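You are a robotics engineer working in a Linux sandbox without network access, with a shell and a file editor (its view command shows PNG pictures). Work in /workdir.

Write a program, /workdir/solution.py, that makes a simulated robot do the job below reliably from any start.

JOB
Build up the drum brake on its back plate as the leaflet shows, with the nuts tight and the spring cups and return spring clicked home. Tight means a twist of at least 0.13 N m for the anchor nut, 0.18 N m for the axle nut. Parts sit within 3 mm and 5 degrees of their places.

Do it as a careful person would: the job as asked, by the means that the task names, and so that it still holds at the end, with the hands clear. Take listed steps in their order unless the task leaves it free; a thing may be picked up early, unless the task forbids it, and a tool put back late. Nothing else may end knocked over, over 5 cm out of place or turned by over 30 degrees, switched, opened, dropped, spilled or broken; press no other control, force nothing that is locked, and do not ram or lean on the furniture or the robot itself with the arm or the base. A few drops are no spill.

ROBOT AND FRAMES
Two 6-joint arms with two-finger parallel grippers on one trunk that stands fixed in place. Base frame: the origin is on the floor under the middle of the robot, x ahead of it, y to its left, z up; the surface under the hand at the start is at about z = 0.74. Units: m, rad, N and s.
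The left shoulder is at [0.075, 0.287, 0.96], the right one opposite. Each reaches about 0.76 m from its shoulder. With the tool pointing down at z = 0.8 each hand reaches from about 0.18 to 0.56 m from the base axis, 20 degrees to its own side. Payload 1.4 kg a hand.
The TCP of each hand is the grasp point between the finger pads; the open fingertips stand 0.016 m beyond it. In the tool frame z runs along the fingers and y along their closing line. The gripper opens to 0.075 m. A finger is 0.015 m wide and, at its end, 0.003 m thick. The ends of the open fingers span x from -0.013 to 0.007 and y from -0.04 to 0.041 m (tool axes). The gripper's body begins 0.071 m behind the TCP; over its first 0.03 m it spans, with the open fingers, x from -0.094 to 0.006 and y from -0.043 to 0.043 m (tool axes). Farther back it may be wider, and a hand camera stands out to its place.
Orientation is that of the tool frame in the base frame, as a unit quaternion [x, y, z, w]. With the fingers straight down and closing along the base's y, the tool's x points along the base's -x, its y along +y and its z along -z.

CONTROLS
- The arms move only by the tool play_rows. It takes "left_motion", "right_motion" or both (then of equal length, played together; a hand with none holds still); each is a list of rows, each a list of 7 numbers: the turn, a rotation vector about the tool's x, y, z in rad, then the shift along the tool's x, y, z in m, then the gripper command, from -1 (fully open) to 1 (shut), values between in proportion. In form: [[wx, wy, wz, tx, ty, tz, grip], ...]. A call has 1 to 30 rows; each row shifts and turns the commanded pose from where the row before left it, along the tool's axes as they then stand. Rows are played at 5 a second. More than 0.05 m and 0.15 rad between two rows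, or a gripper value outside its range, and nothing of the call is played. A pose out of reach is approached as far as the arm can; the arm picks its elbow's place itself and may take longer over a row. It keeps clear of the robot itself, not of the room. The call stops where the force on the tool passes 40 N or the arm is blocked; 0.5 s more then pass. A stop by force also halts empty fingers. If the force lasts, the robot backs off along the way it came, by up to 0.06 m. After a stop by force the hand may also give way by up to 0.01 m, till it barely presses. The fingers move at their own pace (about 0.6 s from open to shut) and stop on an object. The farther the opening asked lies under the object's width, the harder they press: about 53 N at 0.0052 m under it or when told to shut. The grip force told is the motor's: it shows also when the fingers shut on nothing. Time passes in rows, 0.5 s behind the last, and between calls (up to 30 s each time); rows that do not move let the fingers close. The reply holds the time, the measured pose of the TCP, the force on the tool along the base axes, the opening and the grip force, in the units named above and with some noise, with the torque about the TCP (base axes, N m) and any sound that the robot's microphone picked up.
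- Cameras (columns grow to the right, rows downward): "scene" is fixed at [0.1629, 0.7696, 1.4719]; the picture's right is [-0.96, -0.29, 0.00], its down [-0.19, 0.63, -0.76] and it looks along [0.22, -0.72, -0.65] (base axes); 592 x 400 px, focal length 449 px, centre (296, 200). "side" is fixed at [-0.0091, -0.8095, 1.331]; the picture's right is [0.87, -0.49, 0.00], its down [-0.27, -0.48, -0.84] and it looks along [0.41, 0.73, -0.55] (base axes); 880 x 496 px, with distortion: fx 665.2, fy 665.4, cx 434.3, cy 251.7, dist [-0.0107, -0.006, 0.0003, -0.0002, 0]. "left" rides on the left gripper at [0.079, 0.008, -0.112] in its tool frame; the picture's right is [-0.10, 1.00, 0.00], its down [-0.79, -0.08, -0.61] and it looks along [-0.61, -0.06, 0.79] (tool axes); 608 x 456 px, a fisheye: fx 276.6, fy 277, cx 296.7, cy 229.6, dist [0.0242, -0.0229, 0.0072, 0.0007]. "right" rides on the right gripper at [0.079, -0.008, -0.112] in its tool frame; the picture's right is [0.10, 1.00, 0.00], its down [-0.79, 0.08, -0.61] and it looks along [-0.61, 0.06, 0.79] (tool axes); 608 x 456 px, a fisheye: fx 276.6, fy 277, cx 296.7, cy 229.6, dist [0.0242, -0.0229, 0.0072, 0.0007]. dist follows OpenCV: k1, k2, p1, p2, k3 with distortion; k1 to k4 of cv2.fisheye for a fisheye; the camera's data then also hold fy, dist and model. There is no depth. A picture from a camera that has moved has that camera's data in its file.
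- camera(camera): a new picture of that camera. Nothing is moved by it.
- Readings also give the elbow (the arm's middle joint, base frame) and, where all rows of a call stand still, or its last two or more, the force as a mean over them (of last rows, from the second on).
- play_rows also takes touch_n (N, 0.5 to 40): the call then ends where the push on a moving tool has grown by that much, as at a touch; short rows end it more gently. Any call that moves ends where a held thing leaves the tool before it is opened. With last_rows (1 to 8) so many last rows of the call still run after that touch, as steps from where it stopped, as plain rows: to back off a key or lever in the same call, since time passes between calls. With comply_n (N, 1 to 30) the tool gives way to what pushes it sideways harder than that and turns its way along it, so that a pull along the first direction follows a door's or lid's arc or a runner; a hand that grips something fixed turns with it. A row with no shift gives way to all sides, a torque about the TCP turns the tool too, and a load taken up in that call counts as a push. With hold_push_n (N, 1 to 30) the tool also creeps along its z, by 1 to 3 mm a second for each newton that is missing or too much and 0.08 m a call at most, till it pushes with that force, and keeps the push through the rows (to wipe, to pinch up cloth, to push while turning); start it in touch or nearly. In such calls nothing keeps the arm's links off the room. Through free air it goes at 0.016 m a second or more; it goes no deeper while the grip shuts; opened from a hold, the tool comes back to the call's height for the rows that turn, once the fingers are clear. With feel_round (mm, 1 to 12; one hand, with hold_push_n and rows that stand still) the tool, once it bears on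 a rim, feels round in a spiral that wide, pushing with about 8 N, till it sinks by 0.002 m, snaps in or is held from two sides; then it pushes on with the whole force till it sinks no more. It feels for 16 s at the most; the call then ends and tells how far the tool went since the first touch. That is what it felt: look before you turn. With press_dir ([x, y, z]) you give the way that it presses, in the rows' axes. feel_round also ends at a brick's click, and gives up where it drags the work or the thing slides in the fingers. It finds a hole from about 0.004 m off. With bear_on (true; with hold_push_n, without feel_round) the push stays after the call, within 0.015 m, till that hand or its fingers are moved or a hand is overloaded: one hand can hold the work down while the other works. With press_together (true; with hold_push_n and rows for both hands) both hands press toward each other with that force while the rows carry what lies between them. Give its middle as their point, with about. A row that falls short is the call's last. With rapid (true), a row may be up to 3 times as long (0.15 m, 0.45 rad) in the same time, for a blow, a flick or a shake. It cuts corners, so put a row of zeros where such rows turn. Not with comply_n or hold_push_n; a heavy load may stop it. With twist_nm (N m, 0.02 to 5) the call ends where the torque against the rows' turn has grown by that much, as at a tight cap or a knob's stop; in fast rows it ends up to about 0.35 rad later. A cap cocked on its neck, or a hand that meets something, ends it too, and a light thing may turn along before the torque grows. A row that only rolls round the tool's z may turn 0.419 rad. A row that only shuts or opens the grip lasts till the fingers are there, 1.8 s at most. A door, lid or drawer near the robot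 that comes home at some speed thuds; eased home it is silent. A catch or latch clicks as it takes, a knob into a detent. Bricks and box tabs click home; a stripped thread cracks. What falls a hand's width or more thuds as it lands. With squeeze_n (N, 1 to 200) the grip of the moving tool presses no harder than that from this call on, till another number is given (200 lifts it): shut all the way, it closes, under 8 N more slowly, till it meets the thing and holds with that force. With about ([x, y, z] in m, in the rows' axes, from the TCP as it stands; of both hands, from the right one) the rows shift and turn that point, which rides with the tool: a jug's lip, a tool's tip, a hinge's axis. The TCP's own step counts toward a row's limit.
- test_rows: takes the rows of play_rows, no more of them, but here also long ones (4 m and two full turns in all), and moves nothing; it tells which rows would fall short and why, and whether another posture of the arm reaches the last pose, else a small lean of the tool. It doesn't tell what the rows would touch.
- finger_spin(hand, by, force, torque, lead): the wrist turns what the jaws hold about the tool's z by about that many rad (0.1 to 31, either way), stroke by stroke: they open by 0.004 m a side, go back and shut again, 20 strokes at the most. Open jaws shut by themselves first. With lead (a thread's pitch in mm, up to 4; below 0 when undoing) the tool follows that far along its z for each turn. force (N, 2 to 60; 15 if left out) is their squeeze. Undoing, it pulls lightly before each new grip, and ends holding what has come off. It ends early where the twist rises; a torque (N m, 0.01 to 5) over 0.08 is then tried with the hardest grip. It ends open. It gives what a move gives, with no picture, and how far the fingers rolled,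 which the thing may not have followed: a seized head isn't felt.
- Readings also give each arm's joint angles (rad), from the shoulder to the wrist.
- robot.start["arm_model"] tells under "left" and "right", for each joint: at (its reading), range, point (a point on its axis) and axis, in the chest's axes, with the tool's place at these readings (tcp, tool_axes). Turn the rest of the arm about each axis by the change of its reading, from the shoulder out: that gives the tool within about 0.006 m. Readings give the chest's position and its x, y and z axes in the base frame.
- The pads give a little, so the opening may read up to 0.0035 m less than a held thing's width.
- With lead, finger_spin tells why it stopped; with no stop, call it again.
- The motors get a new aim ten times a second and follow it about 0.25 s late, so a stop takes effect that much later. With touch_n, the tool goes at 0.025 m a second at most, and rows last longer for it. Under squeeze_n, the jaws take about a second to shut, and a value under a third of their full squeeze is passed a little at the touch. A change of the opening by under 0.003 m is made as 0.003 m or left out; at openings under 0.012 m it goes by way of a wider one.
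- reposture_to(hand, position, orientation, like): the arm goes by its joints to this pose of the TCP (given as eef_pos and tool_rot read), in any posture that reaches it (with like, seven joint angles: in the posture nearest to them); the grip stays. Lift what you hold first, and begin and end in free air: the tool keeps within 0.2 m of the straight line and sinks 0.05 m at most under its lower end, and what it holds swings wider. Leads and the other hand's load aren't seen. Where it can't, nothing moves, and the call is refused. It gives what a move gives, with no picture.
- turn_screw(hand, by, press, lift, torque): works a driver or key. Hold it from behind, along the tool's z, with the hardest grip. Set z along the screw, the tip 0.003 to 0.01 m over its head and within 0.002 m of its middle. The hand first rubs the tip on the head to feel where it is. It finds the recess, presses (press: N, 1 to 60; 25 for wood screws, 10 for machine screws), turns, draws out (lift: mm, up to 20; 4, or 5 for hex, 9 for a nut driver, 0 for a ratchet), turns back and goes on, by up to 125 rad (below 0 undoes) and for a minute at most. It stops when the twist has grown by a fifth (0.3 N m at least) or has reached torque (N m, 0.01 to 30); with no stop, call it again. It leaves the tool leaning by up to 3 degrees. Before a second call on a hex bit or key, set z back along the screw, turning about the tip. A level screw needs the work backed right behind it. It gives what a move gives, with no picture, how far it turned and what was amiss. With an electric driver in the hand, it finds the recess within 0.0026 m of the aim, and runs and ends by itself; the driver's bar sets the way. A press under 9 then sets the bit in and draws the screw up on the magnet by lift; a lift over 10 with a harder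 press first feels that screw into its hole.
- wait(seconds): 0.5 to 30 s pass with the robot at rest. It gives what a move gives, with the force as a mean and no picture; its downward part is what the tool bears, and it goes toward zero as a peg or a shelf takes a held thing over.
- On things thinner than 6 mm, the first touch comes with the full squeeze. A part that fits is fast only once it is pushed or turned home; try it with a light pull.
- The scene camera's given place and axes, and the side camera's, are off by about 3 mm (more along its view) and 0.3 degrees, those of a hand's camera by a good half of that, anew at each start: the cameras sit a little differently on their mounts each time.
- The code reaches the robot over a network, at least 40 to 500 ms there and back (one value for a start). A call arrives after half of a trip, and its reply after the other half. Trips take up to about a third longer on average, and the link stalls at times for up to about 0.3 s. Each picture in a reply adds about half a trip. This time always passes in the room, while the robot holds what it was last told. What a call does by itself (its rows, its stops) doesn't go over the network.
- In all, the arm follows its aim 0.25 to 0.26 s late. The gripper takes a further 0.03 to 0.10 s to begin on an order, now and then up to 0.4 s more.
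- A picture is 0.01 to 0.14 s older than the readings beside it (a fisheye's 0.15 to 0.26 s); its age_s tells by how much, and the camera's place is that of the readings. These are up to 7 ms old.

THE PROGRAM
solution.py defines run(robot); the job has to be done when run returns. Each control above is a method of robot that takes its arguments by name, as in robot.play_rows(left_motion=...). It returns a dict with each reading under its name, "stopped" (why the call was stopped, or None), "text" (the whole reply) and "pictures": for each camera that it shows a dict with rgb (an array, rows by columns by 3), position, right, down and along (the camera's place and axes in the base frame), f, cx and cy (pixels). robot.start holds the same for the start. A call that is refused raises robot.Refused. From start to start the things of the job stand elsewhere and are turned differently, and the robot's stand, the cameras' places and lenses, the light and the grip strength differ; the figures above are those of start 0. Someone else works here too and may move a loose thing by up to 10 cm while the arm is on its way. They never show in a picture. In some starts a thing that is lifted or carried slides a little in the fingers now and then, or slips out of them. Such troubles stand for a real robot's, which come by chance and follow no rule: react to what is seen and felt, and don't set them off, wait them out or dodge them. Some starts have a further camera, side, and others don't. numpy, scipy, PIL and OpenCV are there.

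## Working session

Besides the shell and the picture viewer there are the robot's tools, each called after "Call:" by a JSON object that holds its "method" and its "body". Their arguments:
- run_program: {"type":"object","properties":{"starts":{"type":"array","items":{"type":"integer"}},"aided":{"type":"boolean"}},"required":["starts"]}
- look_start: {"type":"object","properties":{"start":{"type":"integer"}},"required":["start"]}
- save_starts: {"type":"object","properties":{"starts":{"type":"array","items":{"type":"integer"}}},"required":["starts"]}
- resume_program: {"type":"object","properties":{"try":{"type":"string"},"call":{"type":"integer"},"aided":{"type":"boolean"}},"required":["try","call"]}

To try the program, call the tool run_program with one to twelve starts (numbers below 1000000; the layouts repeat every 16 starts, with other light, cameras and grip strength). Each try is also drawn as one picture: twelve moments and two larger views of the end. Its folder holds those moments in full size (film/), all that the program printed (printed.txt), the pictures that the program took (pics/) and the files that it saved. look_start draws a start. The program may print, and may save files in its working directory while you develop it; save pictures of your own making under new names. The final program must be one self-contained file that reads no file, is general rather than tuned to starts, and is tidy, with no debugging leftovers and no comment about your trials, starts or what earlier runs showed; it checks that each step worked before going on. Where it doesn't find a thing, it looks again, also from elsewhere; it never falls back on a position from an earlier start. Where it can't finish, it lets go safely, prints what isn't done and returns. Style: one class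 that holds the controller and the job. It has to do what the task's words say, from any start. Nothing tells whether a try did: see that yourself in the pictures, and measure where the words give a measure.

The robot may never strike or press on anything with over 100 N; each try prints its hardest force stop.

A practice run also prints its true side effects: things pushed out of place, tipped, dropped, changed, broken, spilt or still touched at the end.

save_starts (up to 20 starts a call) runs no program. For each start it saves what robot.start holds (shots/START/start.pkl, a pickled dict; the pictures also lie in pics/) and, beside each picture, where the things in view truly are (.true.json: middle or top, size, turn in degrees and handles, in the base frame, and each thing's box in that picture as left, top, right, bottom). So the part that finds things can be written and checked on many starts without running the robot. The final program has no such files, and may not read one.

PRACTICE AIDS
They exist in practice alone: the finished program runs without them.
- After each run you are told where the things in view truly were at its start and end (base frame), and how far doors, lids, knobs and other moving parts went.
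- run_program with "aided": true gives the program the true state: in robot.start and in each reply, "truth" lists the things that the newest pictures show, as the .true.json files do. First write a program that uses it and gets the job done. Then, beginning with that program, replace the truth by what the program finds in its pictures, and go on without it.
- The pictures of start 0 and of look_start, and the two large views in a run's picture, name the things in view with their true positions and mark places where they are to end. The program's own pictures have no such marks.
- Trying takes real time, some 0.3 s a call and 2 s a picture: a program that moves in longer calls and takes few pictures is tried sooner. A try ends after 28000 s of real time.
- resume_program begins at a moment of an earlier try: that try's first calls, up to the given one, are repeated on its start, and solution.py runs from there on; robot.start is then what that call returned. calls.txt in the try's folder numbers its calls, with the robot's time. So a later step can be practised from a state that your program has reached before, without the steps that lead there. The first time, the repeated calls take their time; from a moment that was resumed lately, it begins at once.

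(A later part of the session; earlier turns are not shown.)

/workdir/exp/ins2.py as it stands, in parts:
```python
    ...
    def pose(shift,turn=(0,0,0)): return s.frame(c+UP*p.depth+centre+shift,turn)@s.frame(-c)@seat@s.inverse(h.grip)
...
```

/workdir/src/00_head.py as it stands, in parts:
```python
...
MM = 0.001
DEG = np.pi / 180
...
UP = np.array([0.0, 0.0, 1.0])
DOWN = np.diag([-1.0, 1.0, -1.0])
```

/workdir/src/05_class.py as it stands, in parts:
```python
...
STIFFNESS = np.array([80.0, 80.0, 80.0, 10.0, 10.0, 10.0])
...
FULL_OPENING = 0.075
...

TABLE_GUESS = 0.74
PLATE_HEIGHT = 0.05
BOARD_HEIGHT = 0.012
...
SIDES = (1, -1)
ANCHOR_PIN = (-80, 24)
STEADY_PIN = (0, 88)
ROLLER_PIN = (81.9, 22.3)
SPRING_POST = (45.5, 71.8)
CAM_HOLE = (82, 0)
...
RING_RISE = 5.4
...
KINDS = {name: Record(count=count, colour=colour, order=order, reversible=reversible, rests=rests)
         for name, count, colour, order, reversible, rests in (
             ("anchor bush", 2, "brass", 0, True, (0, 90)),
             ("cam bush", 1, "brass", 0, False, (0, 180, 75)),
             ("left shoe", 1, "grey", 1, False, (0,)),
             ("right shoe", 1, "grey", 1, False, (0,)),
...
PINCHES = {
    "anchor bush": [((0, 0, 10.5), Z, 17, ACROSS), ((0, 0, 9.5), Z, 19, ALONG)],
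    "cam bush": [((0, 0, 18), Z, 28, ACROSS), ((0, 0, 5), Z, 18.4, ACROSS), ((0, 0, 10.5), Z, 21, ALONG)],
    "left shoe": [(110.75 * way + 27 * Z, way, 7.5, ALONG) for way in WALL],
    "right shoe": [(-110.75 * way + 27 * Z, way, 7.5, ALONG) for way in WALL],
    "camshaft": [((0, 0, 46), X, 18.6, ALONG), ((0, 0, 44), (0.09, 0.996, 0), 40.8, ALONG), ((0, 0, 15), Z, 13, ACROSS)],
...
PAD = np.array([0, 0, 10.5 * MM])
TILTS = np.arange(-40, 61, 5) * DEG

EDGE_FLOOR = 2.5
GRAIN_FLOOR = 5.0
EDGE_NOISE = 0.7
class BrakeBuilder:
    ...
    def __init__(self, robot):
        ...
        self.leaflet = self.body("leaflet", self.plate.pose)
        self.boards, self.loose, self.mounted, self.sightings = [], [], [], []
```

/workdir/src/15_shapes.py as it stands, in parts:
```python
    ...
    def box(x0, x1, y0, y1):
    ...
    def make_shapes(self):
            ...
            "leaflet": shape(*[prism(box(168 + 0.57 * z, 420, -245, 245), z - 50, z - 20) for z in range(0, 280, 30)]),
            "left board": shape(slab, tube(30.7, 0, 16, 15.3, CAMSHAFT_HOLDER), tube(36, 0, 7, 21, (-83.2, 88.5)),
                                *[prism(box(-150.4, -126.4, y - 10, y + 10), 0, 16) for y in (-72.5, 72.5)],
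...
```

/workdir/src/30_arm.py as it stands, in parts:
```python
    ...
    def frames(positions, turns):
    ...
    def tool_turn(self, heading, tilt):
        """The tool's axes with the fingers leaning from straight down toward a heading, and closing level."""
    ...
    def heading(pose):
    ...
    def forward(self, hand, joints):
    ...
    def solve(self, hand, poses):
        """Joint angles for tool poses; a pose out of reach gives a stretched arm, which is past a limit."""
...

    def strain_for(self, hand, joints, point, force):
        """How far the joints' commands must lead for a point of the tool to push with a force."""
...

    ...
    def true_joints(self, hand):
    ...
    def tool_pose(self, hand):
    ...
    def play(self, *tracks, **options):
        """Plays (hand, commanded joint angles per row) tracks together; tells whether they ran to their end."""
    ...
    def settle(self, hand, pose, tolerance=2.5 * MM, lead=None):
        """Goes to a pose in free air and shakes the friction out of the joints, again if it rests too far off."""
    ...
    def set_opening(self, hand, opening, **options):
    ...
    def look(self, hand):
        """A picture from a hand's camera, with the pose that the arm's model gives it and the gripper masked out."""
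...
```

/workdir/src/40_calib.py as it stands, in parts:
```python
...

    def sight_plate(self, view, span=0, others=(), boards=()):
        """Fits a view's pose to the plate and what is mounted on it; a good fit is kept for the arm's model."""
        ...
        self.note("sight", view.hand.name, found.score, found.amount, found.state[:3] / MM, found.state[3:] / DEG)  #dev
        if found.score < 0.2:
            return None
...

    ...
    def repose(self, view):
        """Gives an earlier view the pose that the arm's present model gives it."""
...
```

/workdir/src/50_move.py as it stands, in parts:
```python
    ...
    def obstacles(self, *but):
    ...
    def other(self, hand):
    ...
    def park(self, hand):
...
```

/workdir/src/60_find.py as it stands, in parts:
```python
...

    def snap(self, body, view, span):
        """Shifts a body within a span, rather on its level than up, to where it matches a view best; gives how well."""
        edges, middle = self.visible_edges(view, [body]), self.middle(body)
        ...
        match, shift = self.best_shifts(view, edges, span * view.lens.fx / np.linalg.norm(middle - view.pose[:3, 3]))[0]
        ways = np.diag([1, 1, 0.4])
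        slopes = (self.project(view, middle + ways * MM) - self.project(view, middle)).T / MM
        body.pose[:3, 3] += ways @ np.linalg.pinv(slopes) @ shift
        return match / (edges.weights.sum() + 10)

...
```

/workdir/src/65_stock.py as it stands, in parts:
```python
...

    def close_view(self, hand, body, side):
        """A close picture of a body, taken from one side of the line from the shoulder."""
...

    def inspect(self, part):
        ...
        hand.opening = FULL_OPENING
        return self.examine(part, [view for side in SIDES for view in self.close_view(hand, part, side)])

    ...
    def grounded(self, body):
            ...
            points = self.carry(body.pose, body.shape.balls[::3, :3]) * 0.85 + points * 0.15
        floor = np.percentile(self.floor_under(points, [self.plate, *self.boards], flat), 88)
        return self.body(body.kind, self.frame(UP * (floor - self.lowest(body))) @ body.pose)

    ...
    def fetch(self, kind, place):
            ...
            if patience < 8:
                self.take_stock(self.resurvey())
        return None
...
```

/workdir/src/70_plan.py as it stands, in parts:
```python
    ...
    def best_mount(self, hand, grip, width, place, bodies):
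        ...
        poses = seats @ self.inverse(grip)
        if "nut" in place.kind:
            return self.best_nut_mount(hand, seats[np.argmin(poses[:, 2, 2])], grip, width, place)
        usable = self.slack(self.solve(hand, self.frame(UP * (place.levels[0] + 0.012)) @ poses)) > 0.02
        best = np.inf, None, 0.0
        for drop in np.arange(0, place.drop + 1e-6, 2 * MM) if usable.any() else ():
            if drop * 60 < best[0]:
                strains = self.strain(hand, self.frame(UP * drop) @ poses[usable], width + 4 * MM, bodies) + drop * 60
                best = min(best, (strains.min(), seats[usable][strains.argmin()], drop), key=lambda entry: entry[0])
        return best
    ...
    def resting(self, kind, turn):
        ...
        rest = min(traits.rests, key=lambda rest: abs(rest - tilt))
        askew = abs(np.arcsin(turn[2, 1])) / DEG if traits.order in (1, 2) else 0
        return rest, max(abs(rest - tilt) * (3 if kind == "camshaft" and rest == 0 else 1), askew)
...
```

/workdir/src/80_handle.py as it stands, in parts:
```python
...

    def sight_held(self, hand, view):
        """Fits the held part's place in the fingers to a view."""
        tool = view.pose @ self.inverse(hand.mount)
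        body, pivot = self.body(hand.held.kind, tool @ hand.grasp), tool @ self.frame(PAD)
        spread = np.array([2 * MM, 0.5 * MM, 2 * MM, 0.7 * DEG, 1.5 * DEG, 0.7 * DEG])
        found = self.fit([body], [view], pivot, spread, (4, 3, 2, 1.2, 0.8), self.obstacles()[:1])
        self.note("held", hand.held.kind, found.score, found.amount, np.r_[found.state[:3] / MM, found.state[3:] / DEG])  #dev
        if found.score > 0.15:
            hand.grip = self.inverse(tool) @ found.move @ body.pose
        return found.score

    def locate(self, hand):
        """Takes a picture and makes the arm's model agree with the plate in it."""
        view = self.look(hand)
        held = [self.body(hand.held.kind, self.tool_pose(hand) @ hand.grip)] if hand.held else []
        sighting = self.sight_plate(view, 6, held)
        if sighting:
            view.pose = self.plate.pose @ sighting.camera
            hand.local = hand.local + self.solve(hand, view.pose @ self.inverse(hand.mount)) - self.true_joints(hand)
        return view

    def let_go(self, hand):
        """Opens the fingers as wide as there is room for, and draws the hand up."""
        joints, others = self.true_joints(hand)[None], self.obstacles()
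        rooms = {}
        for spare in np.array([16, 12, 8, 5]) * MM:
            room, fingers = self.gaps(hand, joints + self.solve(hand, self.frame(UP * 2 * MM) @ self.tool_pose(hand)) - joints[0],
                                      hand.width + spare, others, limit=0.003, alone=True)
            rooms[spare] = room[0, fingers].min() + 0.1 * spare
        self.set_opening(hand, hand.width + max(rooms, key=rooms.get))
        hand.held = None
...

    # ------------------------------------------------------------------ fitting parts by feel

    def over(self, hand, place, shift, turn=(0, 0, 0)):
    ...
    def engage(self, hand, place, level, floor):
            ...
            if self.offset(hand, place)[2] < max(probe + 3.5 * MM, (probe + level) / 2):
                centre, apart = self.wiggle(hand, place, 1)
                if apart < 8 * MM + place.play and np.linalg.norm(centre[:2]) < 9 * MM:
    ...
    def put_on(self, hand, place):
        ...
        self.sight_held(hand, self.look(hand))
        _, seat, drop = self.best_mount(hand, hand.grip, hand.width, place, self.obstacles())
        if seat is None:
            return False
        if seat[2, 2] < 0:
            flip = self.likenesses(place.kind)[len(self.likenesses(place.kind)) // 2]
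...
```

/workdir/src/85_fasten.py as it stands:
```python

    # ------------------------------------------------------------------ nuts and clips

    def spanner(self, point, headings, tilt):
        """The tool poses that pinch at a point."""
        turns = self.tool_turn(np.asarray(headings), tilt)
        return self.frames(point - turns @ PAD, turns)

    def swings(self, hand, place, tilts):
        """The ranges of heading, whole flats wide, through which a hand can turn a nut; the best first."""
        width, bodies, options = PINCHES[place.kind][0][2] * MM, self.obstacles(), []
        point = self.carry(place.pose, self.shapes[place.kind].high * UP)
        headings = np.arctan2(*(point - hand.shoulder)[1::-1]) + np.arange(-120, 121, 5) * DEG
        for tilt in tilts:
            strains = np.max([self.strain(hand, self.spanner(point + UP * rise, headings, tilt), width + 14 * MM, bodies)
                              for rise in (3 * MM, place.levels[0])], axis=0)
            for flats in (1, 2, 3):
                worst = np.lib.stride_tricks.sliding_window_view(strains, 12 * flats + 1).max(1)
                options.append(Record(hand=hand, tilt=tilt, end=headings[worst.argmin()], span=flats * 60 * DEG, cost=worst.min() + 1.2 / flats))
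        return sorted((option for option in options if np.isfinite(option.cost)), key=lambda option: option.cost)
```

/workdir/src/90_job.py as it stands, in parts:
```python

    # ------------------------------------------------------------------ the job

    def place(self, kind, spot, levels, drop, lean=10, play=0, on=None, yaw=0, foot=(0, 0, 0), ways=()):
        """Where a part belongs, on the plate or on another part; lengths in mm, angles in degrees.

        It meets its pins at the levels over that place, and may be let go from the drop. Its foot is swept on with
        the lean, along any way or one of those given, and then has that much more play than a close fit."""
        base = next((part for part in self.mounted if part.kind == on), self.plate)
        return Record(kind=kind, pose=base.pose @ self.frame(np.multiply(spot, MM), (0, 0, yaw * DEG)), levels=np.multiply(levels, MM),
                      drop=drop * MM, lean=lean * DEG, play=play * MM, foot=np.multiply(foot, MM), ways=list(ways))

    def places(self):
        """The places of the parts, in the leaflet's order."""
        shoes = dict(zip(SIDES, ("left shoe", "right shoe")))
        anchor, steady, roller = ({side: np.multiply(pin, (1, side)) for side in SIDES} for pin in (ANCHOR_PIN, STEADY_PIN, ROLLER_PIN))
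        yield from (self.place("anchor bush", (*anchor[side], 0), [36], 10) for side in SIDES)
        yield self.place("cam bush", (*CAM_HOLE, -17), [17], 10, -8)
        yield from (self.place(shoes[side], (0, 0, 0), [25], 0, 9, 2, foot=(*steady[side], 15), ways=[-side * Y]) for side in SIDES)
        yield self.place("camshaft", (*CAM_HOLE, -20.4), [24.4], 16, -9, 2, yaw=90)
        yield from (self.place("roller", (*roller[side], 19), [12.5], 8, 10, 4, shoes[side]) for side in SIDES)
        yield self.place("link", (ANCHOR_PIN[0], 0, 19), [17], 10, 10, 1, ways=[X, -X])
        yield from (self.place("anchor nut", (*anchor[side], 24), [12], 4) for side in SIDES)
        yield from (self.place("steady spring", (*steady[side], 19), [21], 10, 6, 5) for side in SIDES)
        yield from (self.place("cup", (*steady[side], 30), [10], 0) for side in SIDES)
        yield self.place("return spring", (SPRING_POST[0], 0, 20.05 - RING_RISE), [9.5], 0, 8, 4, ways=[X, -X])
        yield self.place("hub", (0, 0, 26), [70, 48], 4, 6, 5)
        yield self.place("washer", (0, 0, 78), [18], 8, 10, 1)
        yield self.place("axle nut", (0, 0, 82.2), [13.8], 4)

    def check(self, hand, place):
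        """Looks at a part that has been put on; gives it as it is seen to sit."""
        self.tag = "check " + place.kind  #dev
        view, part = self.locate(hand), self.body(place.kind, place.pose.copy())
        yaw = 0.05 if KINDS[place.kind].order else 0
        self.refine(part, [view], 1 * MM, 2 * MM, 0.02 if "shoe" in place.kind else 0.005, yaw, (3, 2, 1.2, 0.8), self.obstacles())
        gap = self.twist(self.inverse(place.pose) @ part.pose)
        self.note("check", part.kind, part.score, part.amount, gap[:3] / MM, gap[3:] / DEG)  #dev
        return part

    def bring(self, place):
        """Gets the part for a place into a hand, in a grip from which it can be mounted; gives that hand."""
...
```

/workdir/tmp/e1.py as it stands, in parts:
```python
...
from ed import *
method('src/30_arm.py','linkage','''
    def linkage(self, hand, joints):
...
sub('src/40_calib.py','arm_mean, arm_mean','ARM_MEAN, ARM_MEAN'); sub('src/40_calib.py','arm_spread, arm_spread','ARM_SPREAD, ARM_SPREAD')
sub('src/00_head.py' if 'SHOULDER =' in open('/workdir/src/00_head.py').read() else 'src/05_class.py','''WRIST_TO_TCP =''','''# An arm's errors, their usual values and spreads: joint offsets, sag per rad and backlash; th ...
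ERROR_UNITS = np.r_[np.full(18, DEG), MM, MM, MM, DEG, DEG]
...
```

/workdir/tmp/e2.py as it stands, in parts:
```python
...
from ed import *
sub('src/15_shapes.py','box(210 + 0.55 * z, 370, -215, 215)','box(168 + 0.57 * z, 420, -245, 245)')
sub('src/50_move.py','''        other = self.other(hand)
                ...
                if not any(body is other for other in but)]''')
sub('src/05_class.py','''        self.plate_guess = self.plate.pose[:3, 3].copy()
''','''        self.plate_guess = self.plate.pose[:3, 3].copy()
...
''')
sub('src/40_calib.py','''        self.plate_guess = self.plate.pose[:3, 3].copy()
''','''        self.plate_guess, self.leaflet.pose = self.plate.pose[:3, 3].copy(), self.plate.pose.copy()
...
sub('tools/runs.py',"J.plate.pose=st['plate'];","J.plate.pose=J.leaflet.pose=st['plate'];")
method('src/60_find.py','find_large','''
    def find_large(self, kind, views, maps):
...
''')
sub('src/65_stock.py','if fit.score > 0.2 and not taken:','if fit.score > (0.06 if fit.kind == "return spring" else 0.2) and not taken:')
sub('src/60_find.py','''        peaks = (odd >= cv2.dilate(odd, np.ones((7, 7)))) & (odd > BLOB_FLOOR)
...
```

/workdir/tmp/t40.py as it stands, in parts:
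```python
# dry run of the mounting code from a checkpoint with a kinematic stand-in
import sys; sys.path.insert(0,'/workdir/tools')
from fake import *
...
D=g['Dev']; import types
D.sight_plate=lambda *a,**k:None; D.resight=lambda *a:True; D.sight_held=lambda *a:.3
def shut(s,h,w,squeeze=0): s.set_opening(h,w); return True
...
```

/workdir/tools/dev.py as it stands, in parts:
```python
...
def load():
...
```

```bash
cd /workdir; export OMP_NUM_THREADS=1 OPENBLAS_NUM_THREADS=1; cat > tmp/e3.py <<'EOF'
import sys; sys.path.insert(0,'/workdir/tools')
from ed import *
method('src/30_arm.py','strain_for','''
    def strain_for(self, hand, joints, point, force, torque=0.0):
        """How far the joints' commands must lead for a point of the tool to push with a force and twist about the upright."""
        here, moved = self.forward(hand, joints), self.forward(hand, joints + np.eye(6) * 1e-5)
        shifts, turns = (moved - here)[:, :3] @ np.r_[point, 1], moved[:, 1, :3] @ here[0, :3] - here[1, :3] @ here[0, :3]
        return (shifts @ force + turns * torque) / 1e-5 / STIFFNESS
''')
method('src/80_handle.py','sight_held','''
    def sight_held(self, hand, view):
        """Fits the held part's place in the fingers to a view; it may have slid or swung between the pads."""
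        tool, others = view.pose @ self.inverse(hand.mount), self.obstacles()[:1]
        pivot, fits = tool @ self.frame(PAD), []
        spread = np.array([2 * MM, 0.5 * MM, 2 * MM, 0.7 * DEG, 1.5 * DEG, 0.7 * DEG])
        for swing in (None, 0, -7, 7, -15, 15):
            body = self.body(hand.held.kind, pivot @ self.frame(turn=Y * (swing or 0) * DEG) @ self.frame(-PAD) @ hand.grasp)
            if swing is not None:
                self.snap(body, view, 0.008, tool[:3, [0, 2]].T * [[0.8], [1]])
            found = self.fit([body], [view], pivot, spread, (4, 3, 2, 1.2, 0.8), others)
            fits.append((found.score - (0 if swing is None else 0.05 + 0.003 * abs(swing)), found, self.inverse(tool) @ body.pose))
        merit, found, start = max(fits, key=lambda entry: entry[0])
        self.note("held", hand.held.kind, np.array([f[0] for f in fits]), np.r_[found.state[:3] / MM, found.state[3:] / DEG])  #dev
        if merit > 0.15:
            hand.grasp, hand.grip = start, self.inverse(tool) @ found.move @ tool @ start
''')
sub('src/60_find.py','''    def snap(self, body, view, span):
        """Shifts a body within a span, rather on its level than up, to where it matches a view best; gives how well."""''','''    def snap(self, body, view, span, ways=(X, Y, 0.4 * Z)):
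        """Shifts a body within a span, along the ways by their length, to where it matches a view best; gives how well."""''')
sub('src/60_find.py','''        ways = np.diag([1, 1, 0.4])
        slopes = (self.project(view, middle + ways * MM) - self.project(view, middle)).T / MM
        body.pose[:3, 3] += ways @ np.linalg.pinv(slopes) @ shift''','''        slopes = (self.project(view, middle + np.multiply(ways, MM)) - self.project(view, middle)).T / MM
        body.pose[:3, 3] += np.linalg.pinv(slopes, 0.2) @ shift @ np.array(ways)''')
method('src/80_handle.py','locate','''
    def locate(self, hand):
        """Takes a picture and makes the arm's model agree with the plate in it; follows the plate if it has slid."""
        view = self.look(hand)
        held = [self.body(hand.held.kind, self.tool_pose(hand) @ hand.grip)] if hand.held else []
        sighting = self.sight_plate(view, 6, held) or self.sight_plate(view, 40, held, least=0.25)
        if sighting:
            self.repose(view)
            x, y, _, _, _, yaw = self.twist(self.inverse(self.plate.pose) @ view.pose @ self.inverse(sighting.camera))
            self.note("located", sighting.score, np.array([x / MM, y / MM, yaw / DEG]))  #dev
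            if np.hypot(x, y) > 6 * MM or abs(yaw) > 1.8 * DEG:
                self.note("PLATE MOVED")  #dev
                move = self.plate.pose @ self.frame((x, y, 0), UP * yaw) @ self.inverse(self.plate.pose)
                for body in (self.plate, self.site, *self.mounted):
                    body.pose = move @ body.pose
            view.pose = self.plate.pose @ sighting.camera
            hand.local = hand.local + self.solve(hand, view.pose @ self.inverse(hand.mount)) - self.true_joints(hand)
        return view
''')
sub('src/40_calib.py','def sight_plate(self, view, span=0, others=(), boards=()):','def sight_plate(self, view, span=0, others=(), boards=(), least=0.18):')
sub('src/40_calib.py','if found.score < 0.2:','if found.score < least:')
sub('src/05_class.py','''        self.boards, self.loose''','''        self.site = None
        self.boards, self.loose''')
method('src/70_plan.py','best_nut_mount','')
sub('src/70_plan.py','''        if "nut" in place.kind:
            return self.best_nut_mount(hand, seats[np.argmin(poses[:, 2, 2])], grip, width, place)
''','')
sub('src/70_plan.py','''        for drop in np.arange(0, place.drop + 1e-6, 2 * MM) if usable.any() else ():
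            if drop * 60 < best[0]:
                strains = self.strain(hand, self.frame(UP * drop) @ poses[usable], width + 4 * MM, bodies) + drop * 60
''','''        for drop in place.drops if usable.any() else ():
            toll = (drop - place.drops[0]) * 60
            if toll < best[0]:
                strains = self.strain(hand, self.frame(UP * drop) @ poses[usable], width + 4 * MM, bodies) + toll
''')
sub('src/70_plan.py','''        askew = abs(np.arcsin(turn[2, 1])) / DEG''','''        askew = np.arcsin(min(abs(turn[2, 1]), 1)) / DEG''')
sub('src/65_stock.py','self.floor_under(points, [self.plate, *self.boards], flat)','self.floor_under(points, [self.plate, *self.boards, *self.mounted], flat)')
sub('src/80_handle.py','centre, apart = self.wiggle(hand, place, 1)','centre, apart = self.wiggle(hand, place, 1.5)')
sub('src/80_handle.py','''        _, seat, drop = self.best_mount(hand, hand.grip, hand.width, place, self.obstacles())
        if seat is None:''','''        _, seat, drop = self.best_mount(hand, hand.grip, hand.width, place, self.obstacles())
        if seat is None:
            _, seat, drop = self.best_mount(hand, hand.grasp, hand.width, place, self.obstacles())
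        if seat is None:''')
sub('src/80_handle.py','''    # ------------------------------------------------------------------ fitting parts by feel
''','''    def put_aside(self, hand):
        """Sets down what the hand holds: where there is room, or else where it was taken."""
        part = hand.held
        pick = Record(hand=hand, pose=self.frame(turn=DOWN), grip=hand.grip, width=hand.width, strain=0)
        self.set_down(hand, next((seat for _, seat, _ in self.set_downs(part, [pick], self.site)), part.pose))

    # ------------------------------------------------------------------ fitting parts by feel
''')
open('/workdir/src/85_fasten.py','w').write('''
    # ------------------------------------------------------------------ nuts and clips

    def spanner(self, nut, headings, tilt, rise=0.0):
        """The tool poses that pinch a nut near its top."""
        turns = self.tool_turn(np.asarray(headings), tilt)
        return self.frames(nut.pose[:3, 3] + UP * (nut.shape.high[2] - 2.5 * MM + rise) - turns @ PAD, turns)

    def best_swing(self, place):
        """The hand, tilt and range of heading, whole flats wide, with which a nut is turned most easily."""
        nut, bodies, options = self.body(place.kind, place.pose), self.obstacles(), []
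        opening = PINCHES[place.kind][0][2] * MM + SPANNER_PLAY
        for hand in self.hands:
            headings = np.arctan2(*(place.pose[:3, 3] - hand.shoulder)[1::-1]) + np.arange(-120, 121, 5) * DEG
            for tilt in TILTS[TILTS > -10 * DEG]:
                strains = np.max([self.strain(hand, self.spanner(nut, headings, tilt, rise), opening, bodies)
                                  for rise in (6 * MM, place.levels[0] + 0.012)], axis=0)
                for flats in (1, 2, 3):
                    worst = np.lib.stride_tricks.sliding_window_view(strains, 12 * flats + 1).max(1)
                    options.append(Record(hand=hand, tilt=tilt, end=headings[worst.argmin()], span=flats * 60 * DEG,
                                          opening=opening, cost=worst.min() + 1.5 / flats))
        return min((option for option in options if np.isfinite(option.cost)), key=lambda option: option.cost, default=None)

    def sight_nut(self, hand, nut, place):
        """Finds how far down its thread a nut has come and how its flats stand; tells whether it is seen."""
        view, fits = self.locate(hand), []
        height, yaw = nut.pose[2, 3], self.heading(nut.pose)
        for rise, turn in ((0, 0), (0, 20), (0, -20), (3, 0), (-3, 0), (6, 0)):
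            fit = self.body(nut.kind, self.frame((*place.pose[:2, 3], height + rise * MM), UP * (yaw + turn * DEG)))
            self.refine(fit, [view], 0.4 * MM, 2 * MM, 0, 0.1, (2, 1.2, 0.8), self.obstacles())
            fits.append((fit.score - 0.03 * bool(rise or turn), fit))
        merit, fit = max(fits, key=lambda entry: entry[0])
        self.note("nut", np.array([f[0] for f in fits]), (fit.pose - place.pose)[:3, 3] / MM, (height - place.pose[2, 3]) / MM, (self.heading(fit.pose) - yaw) / DEG)  #dev
        if merit > 0.15:
            height, yaw = fit.pose[2, 3], self.heading(fit.pose)
        nut.pose = self.frame((*place.pose[:2, 3], height), UP * yaw)
        return merit > 0.15

    def swing_back(self, swing, nut):
        """Takes the open fingers round a nut to the far end of their swing, square to its flats."""
        hand, top = swing.hand, swing.end + swing.span + 8 * DEG
        start = top - (top - self.heading(nut.pose) - np.pi / 2) % (60 * DEG)
        now = start + (self.heading(self.tool_pose(hand)) - swing.end - swing.span / 2 + np.pi) % (2 * np.pi) - np.pi \\
            + swing.end + swing.span / 2 - start
        poses = self.spanner(nut, np.linspace(now, start, int(abs(start - now) / (7 * DEG)) + 2), swing.tilt)
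        self.settle(hand, poses[-1], 3 * MM, self.led(hand, self.solve(hand, poses)))
        return start

    def stroke(self, swing, nut, start, pace):
        """Turns a lightly gripped nut on, by a pace per row, until the swing ends or the twist rises; gives how far."""
        hand = swing.hand
        before = self.heading(self.tool_pose(hand))
        joints = self.solve(hand, self.spanner(nut, np.linspace(start, swing.end, int((start - swing.end) / pace) + 2), swing.tilt))
        joints = np.vstack([joints, joints[-1:]])
        rows = self.led(hand, joints) + [self.strain_for(hand, row, PAD, -UP * 2) for row in joints]
        self.play((hand, rows), twist_nm=0.15, squeeze_n=SPANNER_SQUEEZE)
        turned = (before - self.heading(self.tool_pose(hand)) + np.pi / 2) % (2 * np.pi) - np.pi / 2
        self.note("stroke", pace / DEG, (start - swing.end) / DEG, turned / DEG, hand.width / MM, np.array(self.reply[hand.name + "_wrist_torque"]), np.array(self.reply[hand.name + "_contact_force"]))  #dev
        return turned

    def stands_firm(self, hand, torque):
        """Twists a gripped nut with a torque, a few times over; tells whether it has stopped giving way."""
        for _ in range(4):
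            before, joints = self.tool_pose(hand), hand.joints
            self.work(hand, [joints + self.strain_for(hand, joints, PAD, -UP, -torque * share) for share in (0.4, 0.7, 1, 1, 1, 1, 1, 1)],
                      1.0, squeeze_n=200)
            turned = -self.twist(self.tool_pose(hand) @ self.inverse(before))[5]
            self.note("proof", turned / DEG, hand.width / MM, np.array(self.reply[hand.name + "_wrist_torque"]))  #dev
            if turned < 0.4 * DEG:
                return hand.width > PINCHES[self.site.kind][0][2] * MM - 3 * MM
        return False

    def screw(self, nut, place):
        """Runs a nut that sits on its pin down the thread, stroke by stroke; tells whether it is tight on its seat."""
        swing = self.best_swing(place)
        if swing is None:
            return False
        hand, tight, unseen = swing.hand, False, np.inf
        self.note("swing", hand.name, swing.tilt / DEG, swing.end / DEG, swing.span / DEG, swing.cost)  #dev
        self.park(self.other(hand))
        hand.opening = swing.opening
        self.travel(hand, self.spanner(nut, swing.end + swing.span, swing.tilt, 0.014))
        self.sight_nut(hand, nut, place)
        for _ in range(int(24 * np.pi / swing.span)):
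            start = self.swing_back(swing, nut)
            if unseen > 170 * DEG or tight:
                self.sight_nut(hand, nut, place)
                self.tr(self.middle(nut))  #dev
                unseen = 0
            left = nut.pose[2, 3] - place.pose[2, 3]
            if tight and left < 2 * MM:
                break
            self.set_opening(hand, 0, squeeze_n=SPANNER_SQUEEZE)
            tight, turned = False, 0
            for _ in range(5):
                pace = 7 if left - THREAD_PITCH * swing.span / (2 * np.pi) > 1.5 * MM else 2.5
                turned += self.stroke(swing, nut, start - turned, pace * DEG)
                if start - turned < swing.end + 2.5 * DEG and not self.reply["stopped"]:
                    break
                tight = self.stands_firm(hand, PROOF_TORQUE[place.kind])
                if tight or start - turned < swing.end + 10 * DEG:
                    break
            unseen += turned
            nut.pose = self.frame(nut.pose[:3, 3] - UP * THREAD_PITCH * turned / (2 * np.pi),
                                  UP * (self.heading(self.tool_pose(hand)) + np.pi / 2))
            self.relax(hand)
            self.set_opening(hand, swing.opening, squeeze_n=200)
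        self.rise(hand, 0.035)
        return tight and nut.pose[2, 3] - place.pose[2, 3] < 2 * MM

    def click_home(self, hand, place):
        """Presses the held part down ever harder, until it is heard to click; tells whether it did."""
        here = self.offset(hand, place) * [1, 1, 0]
        for force in range(6, 35, 4):
            ran = self.work(hand, [self.pushing(hand, place, here, push=-UP * (force - 4 + 4 * share)) for share in (0.3, 0.6, 1, 1, 1, 1)], 0.8)
            self.note("press", force, ran, self.offset(hand, place) / MM, np.array(self.reply[hand.name + "_contact_force"]), [l for l in self.reply["text"].split("\\n") if "heard" in l])  #dev
            if any(sound in self.reply["text"] for sound in ("snap", "click")):
                return True
            if not ran:
                break
        return False
''')
sub('src/05_class.py' if 'TILTS =' in open('/workdir/src/05_class.py').read() else 'src/00_head.py','''
EDGE_FLOOR =''','''
# The nuts are run down in a light grip, which slips before the plate would turn, and are then tried with a set torque.
THREAD_PITCH = 1.5 * MM
SPANNER_PLAY = 14 * MM
SPANNER_SQUEEZE = 15
PROOF_TORQUE = {"anchor nut": 0.33, "axle nut": 0.4}

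EDGE_FLOOR =''')
open('/workdir/src/90_job.py','w').write('''
    # ------------------------------------------------------------------ the job

    def place(self, kind, spot, levels, drops, lean=10, play=0, on=None, yaw=0, foot=(0, 0, 0), ways=()):
        """Where a part belongs, on the plate or on another part; lengths in mm, angles in degrees.

        It meets its pins at the levels over that place, and is let go between the two drops. Its foot is swept on
        with the lean, along any way or one of those given, and then has that much more play than a close fit."""
        base = next((part for part in self.mounted if part.kind == on), self.plate)
        return Record(kind=kind, pose=base.pose @ self.frame(np.multiply(spot, MM), (0, 0, yaw * DEG)), levels=np.multiply(levels, MM),
                      drops=np.arange(drops[0], drops[1] + 1, 2) * MM, lean=lean * DEG, play=play * MM, foot=np.multiply(foot, MM),
                      ways=list(ways))

    def places(self):
        """The places of the parts, in the leaflet's order."""
        shoes = dict(zip(SIDES, ("left shoe", "right shoe")))
        anchor, steady, roller = ({side: np.multiply(pin, (1, side)) for side in SIDES} for pin in (ANCHOR_PIN, STEADY_PIN, ROLLER_PIN))
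        yield from (self.place("anchor bush", (*anchor[side], 0), [36], (0, 16)) for side in SIDES)
        yield self.place("cam bush", (*CAM_HOLE, -12.6), [12.6], (0, 6), -8)
        yield from (self.place(shoes[side], (0, 0, 0), [25], (0, 0), 9, 2, foot=(*steady[side], 15), ways=[-side * Y]) for side in SIDES)
        yield self.place("camshaft", (*CAM_HOLE, -15.5), [24], (0, 12), -9, 2, yaw=90)
        yield from (self.place("roller", (*roller[side], 19), [12.5], (0, 8), 10, 4, shoes[side]) for side in SIDES)
        yield self.place("link", (ANCHOR_PIN[0], 0, 19), [17], (0, 10), 10, 1, ways=[X, -X])
        yield from (self.place("anchor nut", (*anchor[side], 24), [12], (7, 7)) for side in SIDES)
        yield from (self.place("steady spring", (*steady[side], 19), [21], (0, 10), 6, 5) for side in SIDES)
        yield from (self.place("cup", (*steady[side], 33.5), [6.5], (0, 0)) for side in SIDES)
        yield self.place("return spring", (SPRING_POST[0], 0, 20.05 - RING_RISE), [9.5], (0, 0), 8, 4, ways=[X, -X])
        yield self.place("hub", (0, 0, 26), [70, 48], (0, 4), 6, 5)
        yield self.place("washer", (0, 0, 78), [18], (0, 8), 10, 1)
        yield self.place("axle nut", (0, 0, 82.2), [13.8], (8, 8))

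    def sight_placed(self, views, place):
        """The part as views show it at its place, or caught higher up on its pin."""
        tilt = 0.02 if place.kind in ("left shoe", "right shoe", "link", "return spring") else 0.005
        yaw, fits = 0.06 if KINDS[place.kind].order else 0, []
        for rise in np.arange(0, place.levels[0] + 1e-6, 4 * MM):
            fit = self.body(place.kind, self.frame(UP * rise) @ place.pose)
            self.refine(fit, views, 0.8 * MM + place.play / 4, 1.5 * MM, tilt, yaw, (3, 2, 1.2, 0.8), self.obstacles())
            fits.append((fit.score - 0.06 * bool(rise), fit))
        part = max(fits, key=lambda entry: entry[0])[1]
        gap = self.twist(self.inverse(place.pose) @ part.pose)
        self.note("check", part.kind, np.array([f[0] for f in fits]), gap[:3] / MM, gap[3:] / DEG)  #dev
        return part

    def sits(self, part, place):
        gap = self.twist(self.inverse(place.pose) @ part.pose)
        turned = np.linalg.norm(gap[3:] * [1, 1, KINDS[place.kind].order in (1, 2)])
        return part.score > 0.12 and np.linalg.norm(gap[:2]) < 3 * MM + place.play / 2 and abs(gap[2]) < 3 * MM and turned < 3.5 * DEG

    def check(self, hand, place):
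        """Looks at a place, in doubt from two more sides; gives the part as it is seen there."""
        self.tag = "check " + place.kind  #dev
        views = [self.locate(hand)]
        part = self.sight_placed(views, place)
        if not self.sits(part, place):
            hand.opening = FULL_OPENING
            for side in SIDES:
                if self.approach(hand, self.body(place.kind, place.pose), side):
                    views.append(self.locate(hand))
            part = self.sight_placed(views, place)
        self.tr(self.middle(self.body(place.kind, place.pose)))  #dev
        return part

    def bring(self, place):
        """Gets the part for a place into a hand, in a grip from which it can be mounted; gives that hand."""
        shunned = []
        for _ in range(10):
            part = self.fetch(place, shunned)
            if part is None:
                return None
            pick, stage = self.plan(part, place, 1)
            pick, stage = (pick, stage) if pick else self.plan(part, place, 2)
            self.note("plan", part.kind, pick and (pick.hand.name, round(float(pick.strain), 2), round(self.tilt(pick.pose) / DEG)), stage is not None)  #dev
            doubts = [other for other in self.loose if not other.seen and np.linalg.norm(self.middle(other) - self.middle(part)) < 0.1]
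            if pick is None and doubts:
                self.inspect(min(doubts, key=lambda other: other.score))
            elif pick is None:
                shunned.append(part)
            elif self.take(part, pick):
                if stage is None:
                    return pick.hand
                self.set_down(pick.hand, stage)
        return None

    def press_in(self, hand, place):
        """Brings a held part that is on its pins fully home; tells whether that is done, as far as the hand can tell."""
        if place.kind in ("cup", "return spring"):
            return self.click_home(hand, place)
        for _ in range(3 if "shoe" in place.kind else 0):
            self.stir(hand, place, 0.0)
            if self.offset(hand, place)[2] < 2.5 * MM:
                break
        return True

    def mount(self, place):
        """Gets a part onto its place and fastens it, anew where that fails; tells whether it sits there."""
        self.site = place
        for _ in range(4):
            hand = self.bring(place)
            if hand is None:
                return False
            if not self.put_on(hand, place):
                self.note("NOT ON")  #dev
                if self.holding(hand):
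                    self.put_aside(hand)
                continue
            home = self.press_in(hand, place)
            self.relax(hand)
            part = self.body(place.kind, self.tool_pose(hand) @ hand.grip)
            self.let_go(hand)
            if "nut" in place.kind:
                done = self.screw(part, place)
                self.mounted.append(part)
                return done
            part = self.check(hand, place)
            if self.sits(part, place) and home:
                self.mounted.append(part if "shoe" in place.kind else self.body(place.kind, place.pose))
                return True
            self.note("NOT SEATED")  #dev
            self.list_loose(part)
            part.seen = part.score > 0.2
        return False

    def build(self):
        """Does the whole job; gives the kinds of the parts that are not in their places."""
        views = self.get_bearings()
        self.find_boards(views, self.edge_maps(views))
        self.take_stock(views)
        del views
        for place in self.places():
            if not self.mount(place):
                return [place.kind] + [kind for kind in self.lacking() if kind != place.kind]
        return []
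''')
method('src/65_stock.py','close_view','''
    def approach(self, hand, body, side):
        """Brings the hand's camera close to a body, from one side of the line from the shoulder; tells whether it could."""
        point, size = self.middle(body), np.linalg.norm(body.shape.high - body.shape.low)
        turns, tilts, backs, depths = (grid.ravel() for grid in np.meshgrid(
            np.arange(-10, 61, 10) * DEG, np.arange(0, 46, 5) * DEG, (0.02, 0.04), np.array([0.04, 0.06, 0.09]) + 0.25 * size))
        axes = self.tool_turn(np.arctan2(*(point - hand.shoulder)[1::-1]) + side * turns, tilts)
        poses = self.frames(point - np.einsum("nij,nj->ni", axes, np.c_[backs + 0.1 * size, 0 * backs, depths]), axes)
        eyes, bodies = poses[:, :3] @ hand.mount[:, 3], self.obstacles()
        costs = sum(self.strain(hand, self.frame(-UP * sag) @ poses, hand.opening, [*bodies, body]) for sag in (0, 0.012))
        costs += np.linalg.norm(eyes - point, axis=1) * 12 + np.abs(turns - 40 * DEG)
        points = self.carry(body.pose, body.shape.balls[::9, :3]) + UP * 3 * MM
        usable = np.argsort(costs)[:min(np.isfinite(costs).sum(), 150)]
        for index in usable:
            costs[index] += 4 * self.hidden(self.obstacles(body), points, eyes[index]).mean()
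        if len(usable):
            self.travel(hand, poses[min(usable, key=costs.__getitem__)], exact=False)
        return len(usable) > 0
''')
sub('src/65_stock.py','[view for side in SIDES for view in self.close_view(hand, part, side)]','[self.look(hand) for side in SIDES if self.approach(hand, part, side)]')
method('src/65_stock.py','fetch','''
    def fetch(self, place, shunned):
        """Finds a loose part for a place and makes sure of it from close by; looks over the table again if need be."""
        kind = place.kind
        for patience, side in ((2, 1), (4, -1), (8, 0)):
            for _ in range(patience):
                likely = [part for part in self.loose if kind in part.odds and not any(part is other for other in shunned)]
                if not likely:
                    break
                part = max(likely, key=lambda part: part.odds[kind] + 0.2 * (part.kind == kind)
                           - 0.3 * np.linalg.norm(self.middle(part) - place.pose[:3, 3]) + 0.2 * abs(part.pose[2, 2]))
                for found in [part] if part.seen else self.inspect(part):
                    if found.kind == kind:
                        return found
            if side:
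                self.take_stock(self.resurvey(side))
        return None
''')
method('src/65_stock.py','resurvey','''
    def resurvey(self, side):
        """New pictures of the table, from lower down and from one side."""
        self.tag = "resurvey"  #dev
        views = []
        for hand in self.hands:
            self.park(self.other(hand))
            hand.opening = 0.0
            for x, out in PATCHES:
                patch = self.body("patch", self.plate.pose @ self.frame((x, -hand.side * out, 0)))
                views += [self.look(hand)] if self.approach(hand, patch, side) else []
        self.anchor(views)
        return views
''')
sub('src/15_shapes.py','''            "left board":''','''            "patch": shape(prism(box(-90, 90, -90, 90), -38, -37)),
            "left board":''')
sub('src/05_class.py' if 'TILTS =' in open('/workdir/src/05_class.py').read() else 'src/00_head.py','''
TABLE_GUESS =''','''
# The patches of the table that a hand looks over again: x from the plate, and y toward the hand's own side.
PATCHES = ((-0.13, 0.43), (0, 0.43), (0.13, 0.43), (0.13, 0.29), (0, 0.29), (-0.13, 0.29), (-0.13, 0.15), (0, 0.15), (0.13, 0.15),
           (0.05, 0.02), (-0.13, 0.02))

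TABLE_GUESS =''')
EOF
python tmp/e3.py; grep -n "place.drop\b" src/*; python -c "
import sys; sys.path.insert(0,'tools')
from dev import *; load()"; cat tools/fake.py | head -50; sed -n 1,30p tmp/t40.py
```

```text
# kinematic stand-in robot that checks row limits; pictures come from a saved start
import sys; sys.path.insert(0,'/workdir/tools')
from dev import *; import base
class Fake:
    class Refused(Exception): pass
    def __init__(s,n):
        s.start=pickle.load(open('/workdir/shots/%d/start.pkl'%n,'rb')); s.t=0; s.n=n
        s.P={h:[np.array(s.start[h+'_eef_pos']),base.Rot.from_quat(s.start[h+'_tool_rot']).as_matrix(),.075] for h in('left','right')}
    def play_rows(s,**kw):
        for h in s.P:
            rows=kw.get(h+'_motion',[]); assert len(rows)<=30
            for r in rows:
                r=np.array(r); assert np.linalg.norm(r[:3])<.15 and np.linalg.norm(r[3:6])<.05,r
                p,R,_=s.P[h]; s.P[h]=[p+R@r[3:6],R@base.Rot.from_rotvec(r[:3]).as_matrix(),(1-r[6])/2*.075]; assert base.ik(h,*s.P[h][:2]) is not None,s.P[h]
        s.t+=max(len(kw.get(h+'_motion',[])) for h in s.P)*.2+.8
        out=dict(stopped=None,text='',time_s=s.t)
        for h,(p,R,w) in s.P.items(): out.update({h+'_eef_pos':p,h+'_tool_rot':base.Rot.from_matrix(R).as_quat(),h+'_grip_width':w,h+'_contact_force':[0,0,0],h+'_wrist_torque':[0,0,0],h+'_finger_force':0})
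        return out
    def camera(s,camera): return dict(pictures=s.start['pictures'],truth=json.load(open('/workdir/shots/%d/pics/000_%s.true.json'%(s.n,camera))))
if __name__=='__main__':
    g={}; exec(open('/workdir/solution.py').read(),g); os.makedirs('/workdir/tmp/fake',exist_ok=True); os.chdir('/workdir/tmp/fake')
    g['Dev'].sight_plate=lambda *a,**k:None; g['Dev'].calibrate_arms=lambda *a:None
    g['run'](Fake(int(sys.argv[1])))
# dry run of the mounting code from a checkpoint with a kinematic stand-in
import sys; sys.path.insert(0,'/workdir/tools')
from fake import *
g={}; exec(open('/workdir/solution.py').read(),g); os.makedirs('/workdir/tmp/fake',exist_ok=True); os.chdir('/workdir/tmp/fake')
D=g['Dev']; import types
D.sight_plate=lambda *a,**k:None; D.resight=lambda *a:True; D.sight_held=lambda *a:.3
def shut(s,h,w,squeeze=0): s.set_opening(h,w); return True
D.shut=shut; D.inspect=lambda s,p:[p]; D.refine=lambda s,b,*a:(setattr(b,'amount',0),b)[1]; D.wiggle0=D.wiggle; D.wiggle=lambda s,h,p,f:(s.wiggle0(h,p,f)[0]*[0,0,1],0)
s=D(Fake(10)); s.restore('015_start10',56)
for h in s.hands: h.command=h.joints
s.loose.append(s.laid('camshaft',np.eye(3),np.array([.53,.2]),.752)); s.loose[-1].odds={'camshaft':1}
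for i,p in enumerate(s.places()):
    s.note('=====',i,p.kind); t=s.reply['time_s']; import time; t0=time.process_time()
    (g['nut'](s,p,1) if 'nut' in p.kind else g['simple'](s,p)); print(p.kind,round(s.reply['time_s']-t),round(time.process_time()-t0),flush=True)
```

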